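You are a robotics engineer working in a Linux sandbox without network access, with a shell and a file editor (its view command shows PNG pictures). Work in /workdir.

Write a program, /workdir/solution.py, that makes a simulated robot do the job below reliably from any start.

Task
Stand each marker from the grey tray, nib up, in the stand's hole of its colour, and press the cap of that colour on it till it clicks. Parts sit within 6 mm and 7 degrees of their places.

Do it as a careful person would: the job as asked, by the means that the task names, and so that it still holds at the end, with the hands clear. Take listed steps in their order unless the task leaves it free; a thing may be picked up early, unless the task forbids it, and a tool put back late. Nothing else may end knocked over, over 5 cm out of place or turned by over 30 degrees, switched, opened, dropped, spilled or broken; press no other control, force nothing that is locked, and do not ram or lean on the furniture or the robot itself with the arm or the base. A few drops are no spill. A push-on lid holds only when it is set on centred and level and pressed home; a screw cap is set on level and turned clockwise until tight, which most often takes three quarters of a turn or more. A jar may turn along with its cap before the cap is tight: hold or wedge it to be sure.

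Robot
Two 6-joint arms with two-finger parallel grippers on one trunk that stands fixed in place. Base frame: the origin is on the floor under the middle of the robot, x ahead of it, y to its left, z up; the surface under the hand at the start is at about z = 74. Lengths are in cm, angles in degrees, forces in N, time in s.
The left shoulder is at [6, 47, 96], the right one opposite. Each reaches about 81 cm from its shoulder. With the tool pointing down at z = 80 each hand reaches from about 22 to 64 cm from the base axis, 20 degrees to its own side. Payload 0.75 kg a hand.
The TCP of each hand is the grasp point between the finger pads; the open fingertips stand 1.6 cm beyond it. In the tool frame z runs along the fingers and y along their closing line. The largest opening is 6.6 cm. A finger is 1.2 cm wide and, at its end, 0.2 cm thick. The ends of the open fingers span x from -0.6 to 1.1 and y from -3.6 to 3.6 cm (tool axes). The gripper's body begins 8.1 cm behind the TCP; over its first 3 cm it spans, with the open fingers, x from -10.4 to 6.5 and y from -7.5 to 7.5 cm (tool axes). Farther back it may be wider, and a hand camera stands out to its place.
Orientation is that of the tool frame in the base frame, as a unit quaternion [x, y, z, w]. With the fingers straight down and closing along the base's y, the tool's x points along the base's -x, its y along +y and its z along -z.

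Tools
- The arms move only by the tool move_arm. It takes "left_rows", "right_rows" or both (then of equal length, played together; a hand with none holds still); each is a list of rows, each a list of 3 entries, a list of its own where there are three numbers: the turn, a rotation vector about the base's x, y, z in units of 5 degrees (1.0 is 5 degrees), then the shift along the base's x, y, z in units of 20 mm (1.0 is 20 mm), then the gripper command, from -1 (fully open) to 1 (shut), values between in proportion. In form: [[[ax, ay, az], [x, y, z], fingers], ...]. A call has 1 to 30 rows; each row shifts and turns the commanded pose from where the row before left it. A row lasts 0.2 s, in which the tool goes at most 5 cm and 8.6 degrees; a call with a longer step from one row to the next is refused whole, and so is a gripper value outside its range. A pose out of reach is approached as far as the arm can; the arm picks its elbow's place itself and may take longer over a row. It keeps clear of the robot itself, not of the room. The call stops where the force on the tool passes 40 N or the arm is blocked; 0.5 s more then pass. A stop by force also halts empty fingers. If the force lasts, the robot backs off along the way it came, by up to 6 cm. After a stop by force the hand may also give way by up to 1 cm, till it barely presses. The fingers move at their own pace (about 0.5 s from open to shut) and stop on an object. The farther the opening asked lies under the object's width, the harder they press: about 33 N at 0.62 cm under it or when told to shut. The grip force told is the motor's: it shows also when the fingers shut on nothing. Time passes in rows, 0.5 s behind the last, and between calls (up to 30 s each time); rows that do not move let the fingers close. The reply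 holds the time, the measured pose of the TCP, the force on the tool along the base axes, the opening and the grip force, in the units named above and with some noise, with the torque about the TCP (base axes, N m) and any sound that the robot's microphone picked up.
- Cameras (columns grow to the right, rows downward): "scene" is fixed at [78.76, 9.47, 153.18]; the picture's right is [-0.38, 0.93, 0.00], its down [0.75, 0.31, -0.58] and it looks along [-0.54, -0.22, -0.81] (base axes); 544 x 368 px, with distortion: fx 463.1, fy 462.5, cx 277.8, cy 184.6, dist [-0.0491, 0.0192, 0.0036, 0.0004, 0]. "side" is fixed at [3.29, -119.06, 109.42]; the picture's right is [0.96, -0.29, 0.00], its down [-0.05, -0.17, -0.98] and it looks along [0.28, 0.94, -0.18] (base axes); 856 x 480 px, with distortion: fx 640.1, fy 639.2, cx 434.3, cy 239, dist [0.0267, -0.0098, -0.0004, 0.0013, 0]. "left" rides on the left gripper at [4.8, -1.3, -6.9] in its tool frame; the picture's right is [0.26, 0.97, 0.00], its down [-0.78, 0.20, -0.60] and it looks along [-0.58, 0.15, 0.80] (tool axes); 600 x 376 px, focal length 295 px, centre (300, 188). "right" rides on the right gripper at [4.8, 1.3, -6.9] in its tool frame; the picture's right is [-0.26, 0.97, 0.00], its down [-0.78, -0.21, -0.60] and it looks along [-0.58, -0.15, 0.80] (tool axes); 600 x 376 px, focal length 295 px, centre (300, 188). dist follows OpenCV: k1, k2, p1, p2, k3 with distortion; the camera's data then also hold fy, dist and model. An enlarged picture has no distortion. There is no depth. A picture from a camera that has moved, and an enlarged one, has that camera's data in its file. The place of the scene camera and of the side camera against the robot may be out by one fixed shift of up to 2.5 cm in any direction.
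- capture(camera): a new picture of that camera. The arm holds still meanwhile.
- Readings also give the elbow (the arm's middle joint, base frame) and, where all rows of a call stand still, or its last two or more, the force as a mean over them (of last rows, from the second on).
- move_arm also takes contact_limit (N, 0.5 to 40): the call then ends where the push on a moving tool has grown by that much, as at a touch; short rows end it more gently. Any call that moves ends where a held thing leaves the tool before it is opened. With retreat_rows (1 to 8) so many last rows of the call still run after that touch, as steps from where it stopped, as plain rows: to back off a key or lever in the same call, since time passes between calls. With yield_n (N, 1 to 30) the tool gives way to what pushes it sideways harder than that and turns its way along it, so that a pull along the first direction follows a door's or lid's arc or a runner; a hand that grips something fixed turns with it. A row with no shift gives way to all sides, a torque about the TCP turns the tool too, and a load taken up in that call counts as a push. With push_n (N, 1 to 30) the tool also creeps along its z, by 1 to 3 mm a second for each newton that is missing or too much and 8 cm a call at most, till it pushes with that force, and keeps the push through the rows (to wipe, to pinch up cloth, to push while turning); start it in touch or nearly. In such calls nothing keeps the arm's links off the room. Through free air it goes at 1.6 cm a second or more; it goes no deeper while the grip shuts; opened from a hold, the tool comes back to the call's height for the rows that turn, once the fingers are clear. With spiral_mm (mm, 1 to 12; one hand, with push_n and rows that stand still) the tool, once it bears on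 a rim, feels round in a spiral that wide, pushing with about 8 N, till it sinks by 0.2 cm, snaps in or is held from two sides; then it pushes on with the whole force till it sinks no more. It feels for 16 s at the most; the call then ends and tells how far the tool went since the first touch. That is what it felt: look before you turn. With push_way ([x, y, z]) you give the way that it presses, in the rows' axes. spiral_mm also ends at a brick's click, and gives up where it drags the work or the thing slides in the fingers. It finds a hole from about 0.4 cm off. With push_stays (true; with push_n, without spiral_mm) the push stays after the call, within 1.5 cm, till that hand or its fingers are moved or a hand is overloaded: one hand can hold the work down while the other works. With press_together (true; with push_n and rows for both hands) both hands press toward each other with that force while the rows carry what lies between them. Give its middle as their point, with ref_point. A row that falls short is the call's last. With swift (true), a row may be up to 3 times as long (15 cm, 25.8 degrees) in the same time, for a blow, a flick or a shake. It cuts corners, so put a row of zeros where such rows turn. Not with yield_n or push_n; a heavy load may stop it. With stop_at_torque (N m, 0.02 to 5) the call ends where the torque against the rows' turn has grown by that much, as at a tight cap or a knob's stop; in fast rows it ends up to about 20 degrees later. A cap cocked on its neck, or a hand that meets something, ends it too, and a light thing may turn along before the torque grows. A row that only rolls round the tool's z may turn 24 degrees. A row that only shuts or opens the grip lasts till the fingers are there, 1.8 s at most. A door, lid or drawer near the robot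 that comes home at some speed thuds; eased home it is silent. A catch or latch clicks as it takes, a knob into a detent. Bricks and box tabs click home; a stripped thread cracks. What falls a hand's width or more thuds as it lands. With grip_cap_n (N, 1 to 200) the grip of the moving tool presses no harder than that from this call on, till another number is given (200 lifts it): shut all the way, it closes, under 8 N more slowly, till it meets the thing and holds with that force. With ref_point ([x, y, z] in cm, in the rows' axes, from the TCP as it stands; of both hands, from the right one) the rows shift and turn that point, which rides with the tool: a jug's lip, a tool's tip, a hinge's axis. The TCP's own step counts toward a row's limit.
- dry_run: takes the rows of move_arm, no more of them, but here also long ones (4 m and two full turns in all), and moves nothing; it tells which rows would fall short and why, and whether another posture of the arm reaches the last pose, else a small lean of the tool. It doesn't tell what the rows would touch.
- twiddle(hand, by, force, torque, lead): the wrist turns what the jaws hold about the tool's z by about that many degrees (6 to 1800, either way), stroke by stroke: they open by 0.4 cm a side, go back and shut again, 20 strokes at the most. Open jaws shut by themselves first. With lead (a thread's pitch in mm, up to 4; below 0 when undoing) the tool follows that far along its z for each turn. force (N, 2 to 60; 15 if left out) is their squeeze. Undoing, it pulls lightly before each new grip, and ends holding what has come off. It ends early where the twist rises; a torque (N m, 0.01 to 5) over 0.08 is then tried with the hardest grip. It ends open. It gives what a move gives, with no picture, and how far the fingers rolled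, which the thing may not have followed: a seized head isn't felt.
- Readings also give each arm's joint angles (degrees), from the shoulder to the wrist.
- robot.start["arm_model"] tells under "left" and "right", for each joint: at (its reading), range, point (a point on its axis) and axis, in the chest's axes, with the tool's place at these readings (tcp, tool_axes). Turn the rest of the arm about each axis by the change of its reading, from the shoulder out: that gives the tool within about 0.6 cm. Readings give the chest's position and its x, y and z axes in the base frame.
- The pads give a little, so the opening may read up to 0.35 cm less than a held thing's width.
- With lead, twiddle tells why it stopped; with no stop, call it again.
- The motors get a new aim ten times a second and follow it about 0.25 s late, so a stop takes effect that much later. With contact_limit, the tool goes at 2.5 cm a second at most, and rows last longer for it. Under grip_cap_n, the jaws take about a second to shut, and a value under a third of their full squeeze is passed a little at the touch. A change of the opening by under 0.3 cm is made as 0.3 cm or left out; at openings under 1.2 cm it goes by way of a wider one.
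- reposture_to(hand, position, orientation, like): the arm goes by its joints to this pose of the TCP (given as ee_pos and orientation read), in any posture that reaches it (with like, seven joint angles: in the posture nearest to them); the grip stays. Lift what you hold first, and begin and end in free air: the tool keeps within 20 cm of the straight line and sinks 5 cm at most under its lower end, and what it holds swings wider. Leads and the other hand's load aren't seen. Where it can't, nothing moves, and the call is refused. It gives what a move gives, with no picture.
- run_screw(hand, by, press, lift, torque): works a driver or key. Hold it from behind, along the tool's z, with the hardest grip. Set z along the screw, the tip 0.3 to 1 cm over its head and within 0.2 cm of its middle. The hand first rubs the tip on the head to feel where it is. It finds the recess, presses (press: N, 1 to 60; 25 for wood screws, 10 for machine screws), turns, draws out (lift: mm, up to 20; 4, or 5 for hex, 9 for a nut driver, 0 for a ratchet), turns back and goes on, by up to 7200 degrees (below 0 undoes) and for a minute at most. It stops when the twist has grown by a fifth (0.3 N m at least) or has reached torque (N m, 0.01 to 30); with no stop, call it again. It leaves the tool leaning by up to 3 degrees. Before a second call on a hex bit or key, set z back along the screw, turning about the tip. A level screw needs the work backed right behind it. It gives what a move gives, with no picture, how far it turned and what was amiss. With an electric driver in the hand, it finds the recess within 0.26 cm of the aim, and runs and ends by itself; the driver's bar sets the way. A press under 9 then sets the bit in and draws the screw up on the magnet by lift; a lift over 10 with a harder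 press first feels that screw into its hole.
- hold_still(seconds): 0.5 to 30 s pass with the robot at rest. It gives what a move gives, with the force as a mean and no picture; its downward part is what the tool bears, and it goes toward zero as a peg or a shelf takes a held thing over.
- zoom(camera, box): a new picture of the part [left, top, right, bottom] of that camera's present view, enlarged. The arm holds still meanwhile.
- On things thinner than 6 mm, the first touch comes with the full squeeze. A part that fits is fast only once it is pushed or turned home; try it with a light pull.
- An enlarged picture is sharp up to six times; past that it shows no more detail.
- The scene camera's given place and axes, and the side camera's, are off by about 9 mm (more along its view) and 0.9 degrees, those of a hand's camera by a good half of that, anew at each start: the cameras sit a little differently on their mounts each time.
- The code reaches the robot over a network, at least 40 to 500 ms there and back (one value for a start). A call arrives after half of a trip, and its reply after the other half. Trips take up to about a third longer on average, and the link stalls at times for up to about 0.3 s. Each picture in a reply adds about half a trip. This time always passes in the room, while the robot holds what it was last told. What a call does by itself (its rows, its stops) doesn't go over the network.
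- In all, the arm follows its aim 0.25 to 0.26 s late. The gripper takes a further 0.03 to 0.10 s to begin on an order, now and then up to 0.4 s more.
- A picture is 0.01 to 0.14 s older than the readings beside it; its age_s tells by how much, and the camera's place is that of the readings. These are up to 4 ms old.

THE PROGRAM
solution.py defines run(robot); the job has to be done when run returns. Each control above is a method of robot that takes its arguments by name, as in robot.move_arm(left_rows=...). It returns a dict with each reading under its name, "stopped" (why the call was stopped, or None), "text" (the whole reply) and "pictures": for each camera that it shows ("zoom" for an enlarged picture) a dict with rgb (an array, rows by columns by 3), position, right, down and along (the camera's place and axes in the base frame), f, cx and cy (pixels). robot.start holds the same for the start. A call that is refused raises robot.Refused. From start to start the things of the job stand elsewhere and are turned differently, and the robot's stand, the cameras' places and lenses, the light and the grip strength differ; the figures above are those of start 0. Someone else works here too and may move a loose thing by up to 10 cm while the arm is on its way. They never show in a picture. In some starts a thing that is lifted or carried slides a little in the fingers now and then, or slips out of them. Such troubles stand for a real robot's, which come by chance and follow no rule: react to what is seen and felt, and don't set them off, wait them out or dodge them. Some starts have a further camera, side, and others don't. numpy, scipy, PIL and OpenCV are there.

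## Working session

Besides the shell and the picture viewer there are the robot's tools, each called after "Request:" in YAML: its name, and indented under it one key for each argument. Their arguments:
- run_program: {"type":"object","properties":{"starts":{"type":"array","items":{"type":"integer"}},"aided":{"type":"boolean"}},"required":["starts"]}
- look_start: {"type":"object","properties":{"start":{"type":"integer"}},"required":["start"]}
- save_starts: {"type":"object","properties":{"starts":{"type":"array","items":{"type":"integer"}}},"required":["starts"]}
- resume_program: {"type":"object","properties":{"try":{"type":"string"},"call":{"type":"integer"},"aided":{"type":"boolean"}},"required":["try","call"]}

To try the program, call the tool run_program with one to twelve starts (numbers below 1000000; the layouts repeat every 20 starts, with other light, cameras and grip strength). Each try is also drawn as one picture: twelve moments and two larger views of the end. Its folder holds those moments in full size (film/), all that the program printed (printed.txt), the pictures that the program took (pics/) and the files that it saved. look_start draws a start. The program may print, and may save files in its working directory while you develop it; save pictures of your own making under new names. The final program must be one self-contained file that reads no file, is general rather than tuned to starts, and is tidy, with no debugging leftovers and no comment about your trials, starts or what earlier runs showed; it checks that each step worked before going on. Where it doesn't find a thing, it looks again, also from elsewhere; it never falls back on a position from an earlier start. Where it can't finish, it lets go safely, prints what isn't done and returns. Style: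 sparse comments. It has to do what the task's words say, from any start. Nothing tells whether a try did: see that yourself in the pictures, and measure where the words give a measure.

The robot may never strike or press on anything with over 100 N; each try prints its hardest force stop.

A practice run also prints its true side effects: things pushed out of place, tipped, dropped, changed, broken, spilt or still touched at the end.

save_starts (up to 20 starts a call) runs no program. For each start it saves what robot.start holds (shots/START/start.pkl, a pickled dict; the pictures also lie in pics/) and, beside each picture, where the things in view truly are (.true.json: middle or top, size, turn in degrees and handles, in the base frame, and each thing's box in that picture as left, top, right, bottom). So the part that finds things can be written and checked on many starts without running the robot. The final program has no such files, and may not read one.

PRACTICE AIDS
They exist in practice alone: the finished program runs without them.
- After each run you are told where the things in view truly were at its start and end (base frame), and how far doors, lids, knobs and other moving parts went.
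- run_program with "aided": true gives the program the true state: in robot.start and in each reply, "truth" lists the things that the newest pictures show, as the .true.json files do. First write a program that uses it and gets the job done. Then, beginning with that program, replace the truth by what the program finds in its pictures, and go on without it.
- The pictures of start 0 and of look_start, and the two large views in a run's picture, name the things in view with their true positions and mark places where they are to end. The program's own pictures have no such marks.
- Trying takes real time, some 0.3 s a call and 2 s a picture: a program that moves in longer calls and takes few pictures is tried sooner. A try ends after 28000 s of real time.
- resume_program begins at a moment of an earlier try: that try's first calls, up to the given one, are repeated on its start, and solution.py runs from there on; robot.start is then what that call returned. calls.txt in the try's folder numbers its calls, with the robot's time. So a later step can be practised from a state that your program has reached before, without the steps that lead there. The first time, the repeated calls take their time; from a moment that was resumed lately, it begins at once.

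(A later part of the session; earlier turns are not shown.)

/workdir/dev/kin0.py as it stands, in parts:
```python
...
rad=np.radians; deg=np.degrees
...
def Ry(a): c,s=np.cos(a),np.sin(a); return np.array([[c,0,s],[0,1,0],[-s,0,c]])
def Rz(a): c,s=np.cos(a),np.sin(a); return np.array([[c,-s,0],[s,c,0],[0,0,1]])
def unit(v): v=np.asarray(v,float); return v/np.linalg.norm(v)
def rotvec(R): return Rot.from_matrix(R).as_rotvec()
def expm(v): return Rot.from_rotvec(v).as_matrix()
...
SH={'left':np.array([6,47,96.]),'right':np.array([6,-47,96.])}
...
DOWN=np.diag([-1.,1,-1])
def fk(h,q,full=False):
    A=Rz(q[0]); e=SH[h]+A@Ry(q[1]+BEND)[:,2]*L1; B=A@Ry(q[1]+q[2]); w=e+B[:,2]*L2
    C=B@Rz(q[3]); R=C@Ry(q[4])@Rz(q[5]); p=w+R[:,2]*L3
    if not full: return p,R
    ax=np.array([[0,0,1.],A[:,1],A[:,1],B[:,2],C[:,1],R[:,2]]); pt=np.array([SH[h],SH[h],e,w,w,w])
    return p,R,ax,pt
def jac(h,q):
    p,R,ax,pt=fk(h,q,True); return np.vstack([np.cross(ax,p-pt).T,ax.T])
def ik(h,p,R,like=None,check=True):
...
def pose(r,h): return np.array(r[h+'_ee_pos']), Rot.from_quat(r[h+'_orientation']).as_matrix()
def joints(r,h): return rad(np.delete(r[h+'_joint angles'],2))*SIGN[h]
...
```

```bash
cd /workdir; cat > dev/ba4.py <<'E'
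import sys; sys.path[:0]=['.','dev']
from vis0 import *
np.set_printoptions(precision=2,suppress=True,linewidth=190)
OUT=pickle.load(open('dev/poses.pkl','rb'))
def gtorque(h,q):
    p,R,ax,pt=fk(h,q,True); e,w=pt[2],pt[3]
    ms=[(1,(SH[h]+e)/2+0,.8),(2,e+(w-e)*.4,.55),(3,e+(w-e)*.9,.4),(4,w+R[:,2]*4,.15),(5,w+R[:,2]*9+R[:,0]*-1,.7)]
    t=np.zeros(6)
    for k,c,m in ms:
        for j in range(k+1): t[j]+=ax[j]@np.cross((c-pt[j])/100,[0,0,-9.81*m])
    return t
def fit(st,h,use,verbose=True):
    W=[d for d in OUT[st] if d['h']==h]
    for d in W:
        d['q']=ik(h,*d['pose'],like=d['qj'],check=False); d['g']=gtorque(h,d['q']); d['e']=d['qc']-d['q']
        d['Rc']=d['pose'][1].T@d['R0']; d['tc']=d['pose'][1].T@(d['t0']-d['pose'][0])
    names=dict(stand=4,scale=1,off=6,cam=6,sag=6,gain=6,back=6,sin=6,cos=6,base=6,link=3,sg=6)
    idx={};n=0
    for k in use: idx[k]=slice(n,n+names[k]); n+=names[k]
    pri=dict(stand=1e-3,scale=1e-3,off=.02,cam=.1,sag=.05,gain=.05,back=.1,sin=.05,cos=.05,base=.05,link=.05,sg=.05)
    def f(x,reg=True):
        g=lambda k:x[idx[k]] if k in idx else np.zeros(names[k])
        o=[]
        for d in W:
            q=d['q']; q=q+rad(g('off')+g('sag')*d['g']+g('gain')*q+g('back')*np.tanh(deg(d['e'])*3)+g('sin')*np.sin(q)+g('cos')*np.cos(q)+g('sg')*np.tanh(d['g']*10))
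            p,R,ax,pt=fk(h,q,True); l=g('link'); p=p+l[0]*unit(pt[2]-pt[1])+l[1]*ax[3]
            B=expm(rad(g('base')[:3])); p=SH[h]+B@(p-SH[h])+g('base')[3:]; R=B@R
            Rc=R@d['Rc']@expm(rad(g('cam')[:3])); tc=p+R@(d['tc']+g('cam')[3:])
            S=Rz(rad(g('stand')[3]))@d['S']; z=np.array([0,0,80.])
            Rm=S@d['R']; tm=d['o']+g('stand')[:3]+z+S@(d['t']-z)*(1+g('scale')[0]/100)
            c=d['o']+z
            dR=Rc@Rm.T; o.append(np.r_[tc+dR@(c-tm)-c,deg(rotvec(dR))])
        o=np.array(o)
        if not reg: return o
        return np.r_[(o*[1,1,1,.3,.3,.3]).ravel(),np.concatenate([x[idx[k]]*pri[k] for k in use])]
    s=least_squares(f,np.zeros(n),method='lm',max_nfev=n*8)
    o=f(s.x,False)
    print(st,h,'+'.join(use[4:]),'rms',o.std(0),'max',np.abs(o).max(0))
    if verbose: print('    ',{k:np.round(s.x[idx[k]],2).tolist() for k in use})
    return W,o
if __name__=='__main__':
  b=['stand','scale','off','cam']
  for st,h in [(0,'right'),(0,'left'),(3,'right'),(7,'left')]:
    fit(st,h,b); fit(st,h,b+['sag']);  fit(st,h,b+['sag','back']); fit(st,h,b+['sag','sg']); fit(st,h,b+['sag','sin','cos'])
E
time python3 dev/ba4.py
```

```text
0 right  rms [0.03 0.04 0.05 0.1  0.27 0.08] max [0.08 0.11 0.14 0.46 0.92 0.26]
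     {'stand': [-2.51, 2.99, -1.03, 3.62], 'scale': [4.67], 'off': [3.16, 0.49, -0.1, 2.64, 0.43, -1.49], 'cam': [-0.83, -0.03, 0.17, 0.11, -0.03, 0.35]}
0 right sag rms [0.03 0.04 0.05 0.12 0.25 0.07] max [0.1  0.12 0.11 0.48 0.91 0.23]
     {'stand': [-0.55, 0.88, -1.01, 0.9], 'scale': [4.47], 'off': [0.41, 0.12, -0.36, 2.6, 0.38, -1.49], 'cam': [-0.85, -0.01, 0.14, 0.11, -0.04, 0.44], 'sag': [0.0, 0.0, 0.16, 0.5, 0.04, 0.05]}
0 right sag+back rms [0.03 0.04 0.04 0.12 0.24 0.07] max [0.09 0.12 0.12 0.44 0.85 0.25]
     {'stand': [-1.0, 1.34, -1.0, 1.52], 'scale': [4.5], 'off': [0.98, 0.19, -0.54, 2.67, 0.37, -1.54], 'cam': [-0.87, -0.01, 0.12, 0.14, -0.05, 0.4], 'sag': [0.0, 0.0, 0.19, 0.39, 0.04, -0.33], 'back': [0.07, 0.01, 0.04, 0.06, -0.0, 0.07]}
0 right sag+sg rms [0.03 0.04 0.05 0.12 0.25 0.07] max [0.1  0.12 0.11 0.48 0.91 0.23]
     {'stand': [-0.61, 0.95, -1.01, 0.98], 'scale': [4.46], 'off': [0.49, 0.11, -0.33, 2.6, 0.38, -1.49], 'cam': [-0.85, -0.01, 0.14, 0.11, -0.04, 0.44], 'sag': [0.0, 0.0, 0.16, 0.44, 0.11, 0.0], 'sg': [0.0, 0.02, -0.05, 0.01, -0.02, 0.01]}
0 right sag+sin+cos rms [0.03 0.03 0.04 0.14 0.22 0.08] max [0.08 0.1  0.11 0.56 0.78 0.24]
     {'stand': [0.35, -0.5, -0.7, -0.62], 'scale': [3.65], 'off': [-0.18, -0.47, 1.38, 2.55, 0.24, -1.55], 'cam': [-0.84, -0.0, 0.1, 0.08, -0.05, 0.4], 'sag': [0.0, 0.07, -0.04, 0.22, 0.05, -0.38], 'sin': [-0.85, -1.03, -0.39, -0.17, -0.15, -0.03], 'cos': [-0.62, 0.01, 0.67, 0.11, 0.22, -0.06]}
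0 left  rms [0.04 0.03 0.03 0.1  0.23 0.07] max [0.09 0.11 0.09 0.33 0.72 0.23]
     {'stand': [1.66, 0.93, -0.99, 1.61], 'scale': [4.07], 'off': [0.41, 0.35, -0.02, 1.72, -0.65, 1.51], 'cam': [0.42, -0.1, 0.04, -0.32, -0.53, 0.72]}
0 left sag rms [0.04 0.03 0.03 0.09 0.22 0.07] max [0.13 0.08 0.1  0.3  0.71 0.25]
     {'stand': [1.03, 0.43, -0.96, 0.92], 'scale': [3.95], 'off': [-0.23, 0.35, -0.48, 1.67, -0.71, 1.55], 'cam': [0.41, -0.1, 0.06, -0.33, -0.53, 0.72], 'sag': [0.0, -0.01, 0.12, -0.06, 0.13, 0.23]}
0 left sag+back rms [0.04 0.03 0.03 0.09 0.21 0.07] max [0.15 0.07 0.08 0.29 0.66 0.22]
     {'stand': [0.27, -0.18, -0.95, 0.11], 'scale': [3.9], 'off': [-1.04, 0.3, -0.49, 1.65, -0.72, 1.54], 'cam': [0.41, -0.1, 0.06, -0.32, -0.52, 0.72], 'sag': [0.0, 0.0, 0.12, -0.09, 0.18, 0.06], 'back': [0.01, -0.01, 0.02, 0.02, 0.03, -0.03]}
0 left sag+sg rms [0.04 0.03 0.03 0.09 0.21 0.07] max [0.13 0.08 0.1  0.31 0.72 0.24]
     {'stand': [1.11, 0.49, -0.96, 1.01], 'scale': [3.91], 'off': [-0.15, 0.29, -0.4, 1.67, -0.7, 1.56], 'cam': [0.41, -0.1, 0.06, -0.33, -0.53, 0.73], 'sag': [0.0, -0.0, 0.12, -0.16, 0.19, 0.02], 'sg': [0.0, 0.05, -0.06, 0.03, -0.02, 0.06]}
0 left sag+sin+cos rms [0.04 0.03 0.03 0.11 0.18 0.09] max [0.13 0.08 0.08 0.37 0.61 0.32]
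     {'stand': [1.82, 1.4, -0.76, 2.0], 'scale': [1.92], 'off': [0.07, 0.17, 0.81, 2.17, -0.94, 1.43], 'cam': [0.38, -0.07, 0.09, -0.42, -0.49, 0.61], 'sag': [0.0, 0.04, -0.12, 0.7, 0.29, -0.25], 'sin': [-1.24, -1.06, -0.51, 0.31, -0.27, -0.05], 'cos': [-0.37, 0.82, 0.84, -0.54, 0.1, 0.12]}
3 right  rms [0.03 0.02 0.04 0.11 0.35 0.1 ] max [0.06 0.05 0.08 0.35 0.81 0.25]
     {'stand': [-3.49, 3.65, -0.8, 5.7], 'scale': [4.19], 'off': [7.48, 0.97, -0.63, -5.62, 0.45, -1.29], 'cam': [-0.05, -0.3, -0.18, 0.67, -0.1, -0.59]}
3 right sag rms [0.03 0.02 0.04 0.11 0.32 0.1 ] max [0.07 0.05 0.1  0.25 0.82 0.26]
     {'stand': [-3.78, 3.78, -0.81, 6.09], 'scale': [4.24], 'off': [7.8, 0.61, -0.79, -5.65, 0.38, -1.3], 'cam': [-0.07, -0.26, -0.21, 0.68, -0.12, -0.53], 'sag': [0.0, 0.01, 0.11, 0.48, 0.08, -1.14]}
3 right sag+back rms [0.03 0.02 0.04 0.11 0.31 0.09] max [0.07 0.05 0.08 0.25 0.78 0.24]
     {'stand': [-3.89, 3.89, -0.81, 6.24], 'scale': [4.17], 'off': [7.97, 0.58, -0.62, -5.68, 0.38, -1.31], 'cam': [-0.05, -0.26, -0.2, 0.68, -0.11, -0.52], 'sag': [0.0, 0.02, 0.07, 0.47, 0.1, -0.76], 'back': [-0.02, -0.01, 0.01, -0.04, 0.03, -0.02]}
3 right sag+sg rms [0.03 0.02 0.04 0.11 0.32 0.09] max [0.07 0.06 0.09 0.27 0.82 0.26]
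     {'stand': [-3.92, 3.92, -0.84, 6.28], 'scale': [4.27], 'off': [8.0, 0.54, -0.67, -5.65, 0.37, -1.3], 'cam': [-0.08, -0.26, -0.21, 0.68, -0.12, -0.53], 'sag': [0.0, 0.01, 0.11, 0.22, 0.24, -0.03], 'sg': [0.0, 0.09, -0.11, 0.07, -0.03, -0.37]}
3 right sag+sin+cos rms [0.02 0.02 0.04 0.1  0.31 0.09] max [0.06 0.06 0.08 0.23 0.78 0.35]
     {'stand': [-2.81, 2.76, -0.7, 4.76], 'scale': [3.89], 'off': [6.95, -0.75, 1.24, -5.89, -0.07, -1.35], 'cam': [-0.09, -0.25, -0.23, 0.66, -0.12, -0.51], 'sag': [0.0, 0.23, -0.22, 0.73, 0.39, -0.32], 'sin': [-0.48, -1.52, -0.53, -0.04, 0.35, -0.09], 'cos': [-0.31, 0.09, 0.19, 0.26, 0.23, -0.01]}
7 left  rms [0.02 0.01 0.02 0.09 0.3  0.1 ] max [0.05 0.04 0.08 0.32 0.73 0.23]
     {'stand': [0.0, -0.69, -1.0, -0.97], 'scale': [4.35], 'off': [-1.28, 0.61, 0.02, 0.66, -0.65, -0.38], 'cam': [-0.51, -0.0, 0.05, -0.05, -0.2, -0.65]}
7 left sag rms [0.02 0.02 0.03 0.11 0.26 0.1 ] max [0.05 0.05 0.07 0.31 0.65 0.22]
     {'stand': [-1.77, -2.35, -0.75, -3.36], 'scale': [4.34], 'off': [-3.66, 0.19, -0.17, 0.64, -0.58, -0.4], 'cam': [-0.46, -0.03, 0.06, -0.05, -0.18, -0.83], 'sag': [0.0, 0.03, 0.09, -0.34, -0.34, 0.39]}
7 left sag+back rms [0.02 0.02 0.03 0.11 0.25 0.08] max [0.05 0.05 0.08 0.31 0.64 0.2 ]
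     {'stand': [-1.82, -2.38, -0.73, -3.43], 'scale': [4.32], 'off': [-3.71, 0.16, -0.17, 0.64, -0.58, -0.4], 'cam': [-0.46, -0.04, 0.05, -0.04, -0.18, -0.85], 'sag': [0.0, 0.03, 0.1, -0.37, -0.39, 0.15], 'back': [0.01, -0.0, 0.02, -0.0, 0.04, -0.06]}
7 left sag+sg rms [0.02 0.02 0.03 0.11 0.25 0.1 ] max [0.04 0.06 0.07 0.35 0.62 0.25]
     {'stand': [-1.83, -2.4, -0.73, -3.43], 'scale': [4.27], 'off': [-3.73, 0.13, 0.01, 0.64, -0.57, -0.39], 'cam': [-0.47, -0.02, 0.05, -0.05, -0.18, -0.82], 'sag': [0.0, 0.03, 0.05, -0.61, -0.58, 0.02], 'sg': [0.0, 0.02, 0.0, 0.08, 0.08, 0.19]}
7 left sag+sin+cos rms [0.02 0.02 0.02 0.1  0.22 0.06] max [0.06 0.05 0.07 0.32 0.52 0.17]
     {'stand': [-1.19, -1.34, -0.55, -2.3], 'scale': [4.4], 'off': [-2.74, -0.36, 1.83, 1.0, -0.5, -0.34], 'cam': [-0.49, -0.01, 0.03, -0.04, -0.17, -0.79], 'sag': [0.0, 0.09, -0.26, -0.2, 0.02, 0.28], 'sin': [0.18, -0.48, 0.13, -0.01, 0.04, 0.1], 'cos': [0.45, -0.55, 0.19, -0.42, -0.16, 0.15]}
real	0m40.904s
user	0m41.032s
sys	0m0.044s
```

```bash
cd /workdir; cat > dev/p3.py <<'E'
def run(robot):
    LOG=[]; r=robot.start
    cmd={h:pose(r,h) for h in SH}; qc={h:ik(h,*cmd[h],like=joints(r,h)) for h in SH}
    def go(h,q,g=-1,tag='mv',n=1,rest=0):
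        q0=qc[h]
        while True:
            P=[fk(h,q0+(q-q0)*i/n) for i in range(n+1)]; P[0]=cmd[h]
            rows=[[deg(rotvec(P[i+1][1]@P[i][1].T))/5,(P[i+1][0]-P[i][0])/2,g] for i in range(n)]
            if max(np.linalg.norm(x[0]) for x in rows)<1.5 and max(np.linalg.norm(x[1]) for x in rows)<1.8: break
            n+=1
        rows=[[x[0].tolist(),x[1].tolist(),g] for x in rows]+[[[0,0,0],[0,0,0],g]]*rest
        for i in range(0,len(rows),30): r=robot.move_arm(**{h+'_rows':rows[i:i+30]})
        cmd[h]=P[-1]; qc[h]=q; LOG.append((tag,h,q,r))
        if r['stopped']: print(r['stopped'])
        return r
    go('left',ik('left',np.array([30,36,100.]),DOWN,like=qc['left']))
    h='right'
    for k,(p,R) in enumerate([([40,-25,88.],DOWN),([52,-3,94.],Rz(rad(20))@Ry(rad(95))),([46,-12,94.],Rz(rad(10))@Ry(rad(125)))]):
        q=ik(h,np.array(p),R,like=qc[h]); go(h,q,tag=f'big{k}')
        for i in range(4): LOG.append((f'hold{k}',h,q,robot.hold_still(seconds=2)))
        for s,n in ((1,14),(-1,24),(1,14)):
            for i in range(n):
                q=q+rad(.25)*s*np.array([.5,1,-1,1,1,1]); go(h,q,tag=f'ramp{k}')
        for i in range(2): LOG.append((f'hold{k}',h,q,robot.hold_still(seconds=4)))
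        for s,n in ((-1,1),(1,1),(-1,4),(1,4),(-1,12),(1,12)):
            q=q+rad(5)*s*np.array([.5,1,-1,1,1,1]); go(h,q,tag=f'step{k}_{n}',n=n); LOG.append((f'hold{k}',h,q,robot.hold_still(seconds=1)))
    pickle.dump(LOG,open('log.pkl','wb'))
E
cat dev/kin0.py dev/p3.py > solution.py
```

```text
(no output)
```

Request:
run_program:
  starts: [0]

```text
start 0: the program ran to its end; ended at 247 s after 214 calls; force stops 0; side effects: none; picture: runs/004_start0/film.png
truly, at the start (base frame, cm): yellow sketch marker middle [42.2, 7.5, 75.1], turned -90.0 degrees; pink sketch marker middle [42.2, -20.5, 75.1], turned -90.0 degrees; purple sketch marker middle [42.2, 16.5, 75.1], turned -90.0 degrees; orange sketch marker middle [42.2, -29.5, 75.1], turned -90.0 degrees; black whiteboard marker middle [41.5, 12.0, 75.2], turned -90.0 degrees; blue whiteboard marker middle [41.5, -34.0, 75.2], turned -90.0 degrees; red whiteboard marker middle [41.5, 21.0, 75.2], turned -90.0 degrees; green whiteboard marker middle [41.5, -25.0, 75.2], turned -90.0 degrees; black cap middle [51.3, -25.6, 75.2], turned -107.0 degrees; blue cap middle [32.0, -10.7, 74.8], turned 111.0 degrees; red cap middle [40.5, -10.5, 75.2], turned 140.0 degrees; green cap middle [51.2, 6.9, 75.2], turned 95.0 degrees; yellow cap middle [32.6, -7.3, 74.7], turned 83.0 degrees; pink cap middle [39.8, -39.3, 74.7], turned -6.0 degrees; purple cap middle [36.6, -7.3, 75.1], turned 140.0 degrees; orange cap middle [42.8, -6.1, 75.1], turned 124.0 degrees
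truly, at the end (base frame, cm): yellow sketch marker middle [42.2, 7.5, 75.1], turned -90.0 degrees; pink sketch marker middle [42.2, -20.5, 75.1], turned -90.0 degrees; purple sketch marker middle [42.2, 16.5, 75.1], turned -90.0 degrees; orange sketch marker middle [42.2, -29.5, 75.1], turned -90.0 degrees; black whiteboard marker middle [41.5, 12.0, 75.2], turned -90.0 degrees; blue whiteboard marker middle [41.5, -34.0, 75.2], turned -90.0 degrees; red whiteboard marker middle [41.5, 21.0, 75.2], turned -90.0 degrees; green whiteboard marker middle [41.5, -25.0, 75.2], turned -90.0 degrees; black cap middle [51.3, -25.6, 75.2], turned -107.0 degrees; blue cap middle [32.0, -10.7, 74.8], turned 111.0 degrees; red cap middle [40.5, -10.5, 75.2], turned 140.0 degrees; green cap middle [51.2, 6.9, 75.2], turned 95.0 degrees; yellow cap middle [32.6, -7.3, 74.7], turned 83.0 degrees; pink cap middle [39.8, -39.3, 74.7], turned -6.0 degrees; purple cap middle [36.6, -7.3, 75.1], turned 140.0 degrees; orange cap middle [42.8, -6.1, 75.1], turned 124.0 degrees
```

```bash
cd /workdir; cat > dev/a3.py <<'E'
import sys; sys.path[:0]=['.','dev']
from kin0 import *
np.set_printoptions(precision=2,suppress=True,linewidth=190,floatmode='fixed',sign=' ')
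L=pickle.load(open(sys.argv[1]+'/log.pkl','rb'))
for i,(tag,h,qc,r) in enumerate(L):
    if h!='right' or tag[4:5]=='2' or tag=='big2': continue
    if tag.startswith('ramp') and i%2: continue
    q=joints(r,h); J=jac(h,q); J[:3]/=100; t=J.T@np.r_[r[h+'_contact_force'],r[h+'_torque']]
    print(tag.ljust(8),deg(qc-q),t)
E
python3 dev/a3.py runs/004_start0
```

```text
big0     [ 0.01  0.68  0.26  0.20 -0.63  0.01] [-0.26 -1.56 -1.33 -0.01 -0.07  0.02]
hold0    [ 0.01  0.58  0.16  0.20 -0.43 -0.09] [-0.47 -1.22 -0.88 -0.11  0.12  0.02]
hold0    [ 0.01  0.58  0.06  0.20 -0.43 -0.09] [ 0.14 -1.28 -1.04  0.17  0.05  0.03]
hold0    [ 0.01  0.58  0.06  0.20 -0.43 -0.09] [-0.17 -1.26 -0.77 -0.02  0.18 -0.00]
hold0    [ 0.01  0.48  0.06  0.20 -0.43 -0.09] [-0.16 -0.95 -0.20  0.04  0.38 -0.00]
ramp0    [ 0.13  0.73 -0.19  0.15 -0.08  0.16] [ 0.17 -0.70  0.50 -0.04  0.69 -0.03]
ramp0    [ 0.08  0.83 -0.69  0.05  0.32  0.06] [-0.26  0.29  2.77 -0.11  1.50  0.01]
ramp0    [ 0.23  0.83 -0.89  0.05  0.42  0.16] [-0.07  0.47  3.31 -0.23  1.79 -0.07]
ramp0    [ 0.28  0.93 -0.99  0.05  0.22  0.26] [ 0.07  0.75  3.49 -0.22  1.82 -0.12]
ramp0    [ 0.23  0.83 -0.99  0.15  0.42  0.16] [ 0.20  0.48  2.82 -0.13  1.53 -0.06]
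ramp0    [ 0.28  0.83 -0.89  0.15  0.32  0.16] [ 0.35  0.72  3.25 -0.06  1.68 -0.09]
ramp0    [ 0.23  0.93 -1.09  0.35  0.52  0.06] [-0.03  1.02  3.70 -0.25  1.85 -0.06]
ramp0    [ 0.13  0.43 -0.49  0.05 -0.08 -0.04] [-0.15  0.44  1.91 -0.02  1.00  0.02]
ramp0    [-0.12 -0.07 -0.09  0.05 -0.18 -0.24] [ 0.06 -0.70 -2.71  0.24 -1.34  0.05]
ramp0    [-0.17 -0.47 -0.19  0.05  0.12  0.06] [ 0.06  0.66 -2.19  0.20 -1.96  0.06]
ramp0    [-0.22 -0.77  0.21  0.05 -0.28 -0.44] [-0.19  0.03 -4.12  0.06 -2.59  0.02]
ramp0    [-0.07 -0.77  0.31 -0.05 -0.48 -0.14] [ 0.09  0.53 -3.43  0.26 -2.41  0.09]
ramp0    [-0.22 -0.67  0.01  0.15 -0.18 -0.24] [ 0.27  0.45 -3.63  0.18 -2.42  0.03]
ramp0    [-0.07 -0.67 -0.09 -0.05  0.02  0.06] [ 0.11  0.09 -3.50 -0.06 -2.16 -0.07]
ramp0    [-0.32 -0.67  0.11  0.05 -0.18 -0.34] [ 0.39  0.11 -4.01  0.26 -2.49  0.03]
ramp0    [-0.17 -0.77  0.21 -0.15 -0.48 -0.24] [ 0.04  0.88 -2.81  0.11 -2.22  0.07]
ramp0    [-0.22 -0.67  0.11 -0.15 -0.18 -0.44] [ 0.35 -0.03 -3.83  0.21 -2.37  0.04]
ramp0    [-0.27 -0.67  0.01 -0.15 -0.08 -0.14] [-0.02  0.77 -2.37  0.10 -1.82  0.07]
ramp0    [-0.22 -0.67  0.11 -0.15 -0.28 -0.14] [ 0.25  0.20 -3.46  0.15 -2.16  0.05]
ramp0    [-0.22 -0.57  0.01  0.15 -0.08 -0.14] [ 0.27 -0.06 -3.89  0.11 -2.33  0.01]
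ramp0    [ 0.03  0.03 -0.59  0.35  0.22 -0.14] [-0.03  0.94  0.90 -0.17 -0.01 -0.08]
ramp0    [-0.02  0.53 -0.79  0.25  0.12 -0.24] [ 0.09  0.93  3.20 -0.08  1.55 -0.06]
ramp0    [ 0.13  0.83 -0.89  0.15  0.32  0.26] [-0.05  0.68  3.55 -0.12  1.88 -0.06]
ramp0    [ 0.08  0.83 -0.89  0.45  0.32  0.16] [ 0.02  0.78  3.53 -0.14  1.88 -0.10]
ramp0    [ 0.23  0.63 -0.79  0.25  0.12  0.06] [-0.03  0.51  3.31 -0.09  1.78 -0.02]
ramp0    [ 0.18  0.83 -0.89  0.45  0.32 -0.04] [ 0.06  1.15  3.90 -0.16  1.93 -0.07]
hold0    [ 0.01  0.78 -0.74  0.40  0.17  0.21] [ 0.44  0.12  2.25  0.02  1.27 -0.09]
hold0    [ 0.01  0.68 -0.64  0.40  0.17  0.21] [ 0.34  0.13  1.70 -0.01  0.96 -0.09]
step0_1  [ 0.11 -0.72  0.26 -0.60 -0.33  0.21] [-0.28  0.19 -3.40 -0.03 -2.09  0.09]
hold0    [ 0.11 -0.62  0.26 -0.50 -0.23  0.31] [ 0.22  0.04 -3.43  0.16 -2.07  0.12]
step0_1  [-0.09  0.68 -0.84  0.40  0.37  0.21] [ 0.27  0.80  3.42 -0.02  1.75 -0.03]
hold0    [-0.09  0.58 -0.74  0.40  0.27  0.01] [-0.12  0.42  2.70 -0.19  1.42 -0.07]
step0_4  [-0.09 -0.52  0.06 -0.40 -0.13  0.11] [-0.01  0.22 -3.78  0.04 -2.38  0.07]
hold0    [-0.09 -0.52 -0.04 -0.40 -0.03  0.11] [ 0.18 -0.01 -3.52  0.09 -2.09  0.05]
step0_4  [ 0.11  0.58 -0.64  0.30 -0.03  0.01] [-0.22  0.88  3.82 -0.33  1.97 -0.09]
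hold0    [ 0.11  0.58 -0.54  0.20 -0.03  0.01] [-0.18  0.56  3.30 -0.23  1.77 -0.04]
step0_12 [-0.09 -0.52  0.16  0.00 -0.43  0.01] [ 0.30  0.42 -3.44  0.17 -2.20  0.05]
hold0    [-0.09 -0.42  0.16  0.00 -0.43  0.01] [ 0.11  0.17 -3.43  0.08 -2.10  0.06]
step0_12 [ 0.11  0.88 -0.94  0.20  0.27  0.11] [-0.07  0.99  3.79 -0.21  1.93 -0.06]
hold0    [ 0.11  0.88 -0.84  0.20  0.27  0.01] [ 0.04  0.24  2.21 -0.13  1.32 -0.05]
big1     [ 0.42  0.19 -0.88  1.32 -0.49 -0.86] [-1.41 -2.43  0.73  0.36 -1.04 -0.07]
hold1    [ 0.42 -0.01 -0.78  1.12 -0.39 -0.76] [-1.08 -1.73  1.04  0.42 -0.81 -0.02]
hold1    [ 0.42 -0.01 -0.68  1.12 -0.29 -0.76] [-1.05 -1.53  0.68  0.28 -0.69 -0.07]
hold1    [ 0.32 -0.01 -0.58  1.12 -0.29 -0.76] [-0.95 -2.04  0.32  0.24 -0.84 -0.01]
hold1    [ 0.32 -0.11 -0.58  1.12 -0.29 -0.76] [-0.97 -1.82  0.24  0.21 -0.76 -0.02]
ramp1    [ 0.37 -0.01 -0.78  1.12  0.11 -0.56] [-0.36 -1.79  0.68  0.35 -1.08  0.01]
ramp1    [ 0.42  0.09 -0.88  1.22 -0.19 -0.16] [-1.32 -1.00  1.76  0.57 -1.10 -0.11]
ramp1    [ 0.27 -0.11 -0.78  1.12  0.21 -0.36] [-1.21 -1.94  1.13  0.42 -1.05 -0.09]
ramp1    [ 0.32 -0.01 -0.98  1.02  0.31 -0.56] [-1.08 -2.07  1.03  0.40 -1.28 -0.08]
ramp1    [ 0.27  0.09 -0.68  0.72  0.11 -0.36] [-1.39 -1.75  0.82  0.54 -1.26  0.03]
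ramp1    [ 0.42 -0.01 -0.88  1.32  0.31 -0.66] [-1.14 -2.24  0.95  0.60 -1.38  0.09]
ramp1    [ 0.27  0.09 -0.88  0.82  0.21 -0.16] [-1.36 -2.05  1.26  0.43 -1.25 -0.12]
ramp1    [ 0.02 -0.41 -0.38  0.72 -0.29 -0.66] [ 0.19 -0.60 -0.55 -0.05  0.13  0.09]
ramp1    [ 0.17 -0.91 -0.28  1.32 -0.39 -1.06] [ 1.08  2.55 -0.29 -0.34  1.36 -0.00]
ramp1    [ 0.12 -1.41 -0.18  1.22 -0.29 -0.96] [ 1.84  3.26 -0.68 -0.44  1.86  0.08]
ramp1    [ 0.07 -1.61 -0.18  0.92 -0.19 -0.86] [ 1.24  4.81  0.55 -0.02  1.68  0.14]
ramp1    [ 0.12 -1.61 -0.28  1.32 -0.09 -1.06] [ 0.87  3.52 -0.23 -0.40  1.72 -0.05]
ramp1    [ 0.17 -1.61 -0.18  1.42 -0.29 -0.86] [ 1.82  4.67 -0.11 -0.36  2.33  0.09]
ramp1    [ 0.02 -1.71  0.12  0.92  0.01 -0.66] [ 1.85  5.22  0.36 -0.24  2.22  0.11]
ramp1    [ 0.17 -1.61 -0.18  1.42 -0.49 -0.96] [ 1.80  4.66 -0.11 -0.38  2.31  0.07]
ramp1    [ 0.12 -1.61 -0.18  1.42 -0.39 -0.96] [ 1.92  4.87  0.09 -0.39  2.39  0.04]
ramp1    [ 0.17 -1.51 -0.18  1.32 -0.39 -0.86] [ 1.52  4.13 -0.18 -0.32  2.00  0.11]
ramp1    [ 0.22 -1.61  0.02  1.32 -0.39 -0.96] [ 1.67  4.39 -0.11 -0.35  2.19  0.10]
ramp1    [ 0.07 -1.61  0.12  0.92 -0.49 -0.66] [ 1.45  4.41 -0.21 -0.34  2.23  0.10]
ramp1    [ 0.32 -1.11 -0.38  1.02 -0.19 -0.16] [-0.01  2.62  1.14  0.13  0.54 -0.09]
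ramp1    [ 0.37 -0.61 -0.78  1.02 -0.29 -0.06] [-0.82  0.25  1.55  0.65 -0.52  0.07]
ramp1    [ 0.42 -0.11 -0.78  1.22  0.11 -0.56] [-0.73 -2.47  0.67  0.49 -1.34  0.08]
ramp1    [ 0.27  0.09 -0.88  1.22 -0.09 -0.46] [-0.97 -2.53  0.43  0.39 -1.41 -0.00]
ramp1    [ 0.32 -0.01 -0.78  1.42  0.11 -1.06] [-0.35 -1.73  0.17  0.32 -0.96  0.11]
ramp1    [ 0.27 -0.11 -0.88  1.32  0.31 -0.66] [-0.51 -1.93  0.59  0.37 -1.13  0.04]
ramp1    [ 0.32  0.09 -0.68  0.82  0.01 -0.36] [-0.94 -2.02  0.63  0.45 -1.24  0.05]
hold1    [ 0.32 -0.01 -0.58  1.12 -0.09 -0.56] [-1.04 -2.22 -0.25  0.29 -1.12  0.08]
hold1    [ 0.32 -0.01 -0.58  1.12 -0.09 -0.56] [-0.36 -1.94 -0.24  0.17 -0.83  0.07]
step1_1  [ 0.22 -1.61  0.22  0.82 -0.39 -0.96] [ 2.01  3.99 -0.28 -0.47  2.13  0.13]
hold1    [ 0.22 -1.61  0.12  0.82 -0.39 -0.96] [ 1.69  4.54  0.05 -0.35  2.26  0.09]
step1_1  [ 0.32 -0.01 -1.08  1.92  0.31 -0.86] [-1.81 -1.95  1.13  0.55 -1.45 -0.07]
hold1    [ 0.32 -0.11 -0.98  1.92  0.31 -0.86] [-0.96 -2.53  0.70  0.31 -1.44 -0.11]
step1_4  [ 0.22 -1.51  0.02  0.82 -0.69 -0.66] [ 2.19  4.51 -0.06 -0.45  2.30  0.10]
hold1    [ 0.22 -1.41 -0.18  1.22 -0.39 -0.66] [ 1.47  4.31  0.32 -0.24  2.06  0.06]
step1_4  [ 0.22 -0.01 -0.98  1.22  0.31 -0.26] [-1.05 -2.14  0.87  0.32 -1.37 -0.12]
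hold1    [ 0.22 -0.01 -0.88  1.22  0.21 -0.26] [-1.43 -2.08  1.00  0.44 -1.39 -0.11]
step1_12 [ 0.02 -1.51  0.22  0.72 -0.79 -0.26] [ 1.06  4.47  0.05 -0.37  2.04 -0.01]
hold1    [ 0.02 -1.41  0.12  0.72 -0.79 -0.26] [ 1.65  4.86  0.23 -0.46  2.25 -0.03]
step1_12 [ 0.42  0.09 -0.98  1.12  0.11 -0.16] [-1.60 -2.09  1.05  0.50 -1.40 -0.06]
hold1    [ 0.32  0.09 -0.78  0.82  0.11 -0.16] [-0.83 -2.26  0.72  0.24 -1.22 -0.11]
```

```bash
cd /workdir; cat > dev/a4.py <<'E'
import sys; sys.path[:0]=['.','dev']
from kin0 import *
import importlib.util
np.set_printoptions(precision=2,suppress=True,linewidth=190,floatmode='fixed',sign=' ')
def gtorque(h,q):
    p,R,ax,pt=fk(h,q,True); e,w=pt[2],pt[3]
    ms=[(1,(SH[h]+e)/2+0,.8),(2,e+(w-e)*.4,.55),(3,e+(w-e)*.9,.4),(4,w+R[:,2]*4,.15),(5,w+R[:,2]*9+R[:,0]*-1,.7)]
    t=np.zeros(6)
    for k,c,m in ms:
        for j in range(k+1): t[j]+=ax[j]@np.cross((c-pt[j])/100,[0,0,-9.81*m])
    return t
for st in (0,3,7):
  L=pickle.load(open(f'runs/003_start{st}/log.pkl','rb'))
  for h in SH:
    M=[(t,qc,r) for t,hh,qc,r in L if hh==h and t in('mv','small')]
    A=[];B=[];TT=[];EE=[]
    for (t0,qc0,r0),(t,qc,r) in zip(M,M[1:]):
        q=joints(r,h); d=deg(q-joints(r0,h)); g=gtorque(h,q); J=jac(h,q); Ji=np.linalg.inv(J); p,R=fk(h,q)
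        TT.append(np.r_[r[h+'_contact_force'],r[h+'_torque']]); EE.append((q,qc))
        if t!='mv': continue
        for j in range(6):
            if abs(d[j])<3: continue
            row=np.zeros(18); row[j]=np.sign(d[j]); row[6+j]=g[j]; row[12:15]=deg(Ji[j,:3]); row[15:]=Ji[j,3:]@R
            A.append(row); B.append((deg(qc-q)[j],j))
    A=np.array(A);B=np.array(B); x=np.linalg.lstsq(A,B[:,0],rcond=1e-6)[0]; r=B[:,0]-A@x
    print(st,h,'band',x[:6],'sag',x[6:12],'dp',x[12:15],'dr',x[15:],'\n    rms',np.array([r[B[:,1]==j].std() for j in range(6)]))
E
python3 dev/a4.py
```

```text
0 left band [ 0.02  0.91  0.37  0.13  0.11  0.19] sag [-0.00 -0.18 -0.02 -1.05 -0.34  1.33] dp [ 0.03  0.05 -1.05] dr [-1.01  0.72 -0.10] 
    rms [ 0.10  0.17  0.30  0.28  0.24  0.34]
0 right band [ 0.10  0.82  0.42  0.18  0.19  0.22] sag [-0.00 -0.16 -0.08 -0.52  0.48 -4.57] dp [-0.04 -0.01 -0.79] dr [ 0.55  0.94 -0.05] 
    rms [ 0.10  0.16  0.29  0.21  0.23  0.20]
3 left band [ 0.06  0.85  0.39  0.19  0.25  0.19] sag [-0.00 -0.16 -0.08 -0.74 -0.13  0.82] dp [ 0.09  0.13 -0.77] dr [-0.74  0.73 -0.06] 
    rms [ 0.13  0.16  0.32  0.28  0.26  0.29]
3 right band [ 0.10  0.86  0.49  0.07  0.20  0.19] sag [ 0.00 -0.17 -0.06 -0.83 -0.22 -5.56] dp [ 0.01  0.08 -0.71] dr [ 0.91  0.63 -0.03] 
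    rms [ 0.13  0.18  0.29  0.24  0.24  0.27]
7 left band [ 0.11  0.80  0.39  0.25  0.22  0.22] sag [-0.00 -0.15 -0.08 -0.57 -0.10  6.54] dp [ 0.03  0.02 -0.52] dr [-0.49  0.75 -0.10] 
    rms [ 0.10  0.18  0.23  0.20  0.22  0.25]
7 right band [ 0.07  0.91  0.40  0.16  0.19  0.17] sag [-0.00 -0.13 -0.13 -0.70 -0.31 -1.46] dp [-0.00 -0.03 -0.86] dr [ 1.17  0.66  0.06] 
    rms [ 0.10  0.18  0.27  0.23  0.25  0.23]
```

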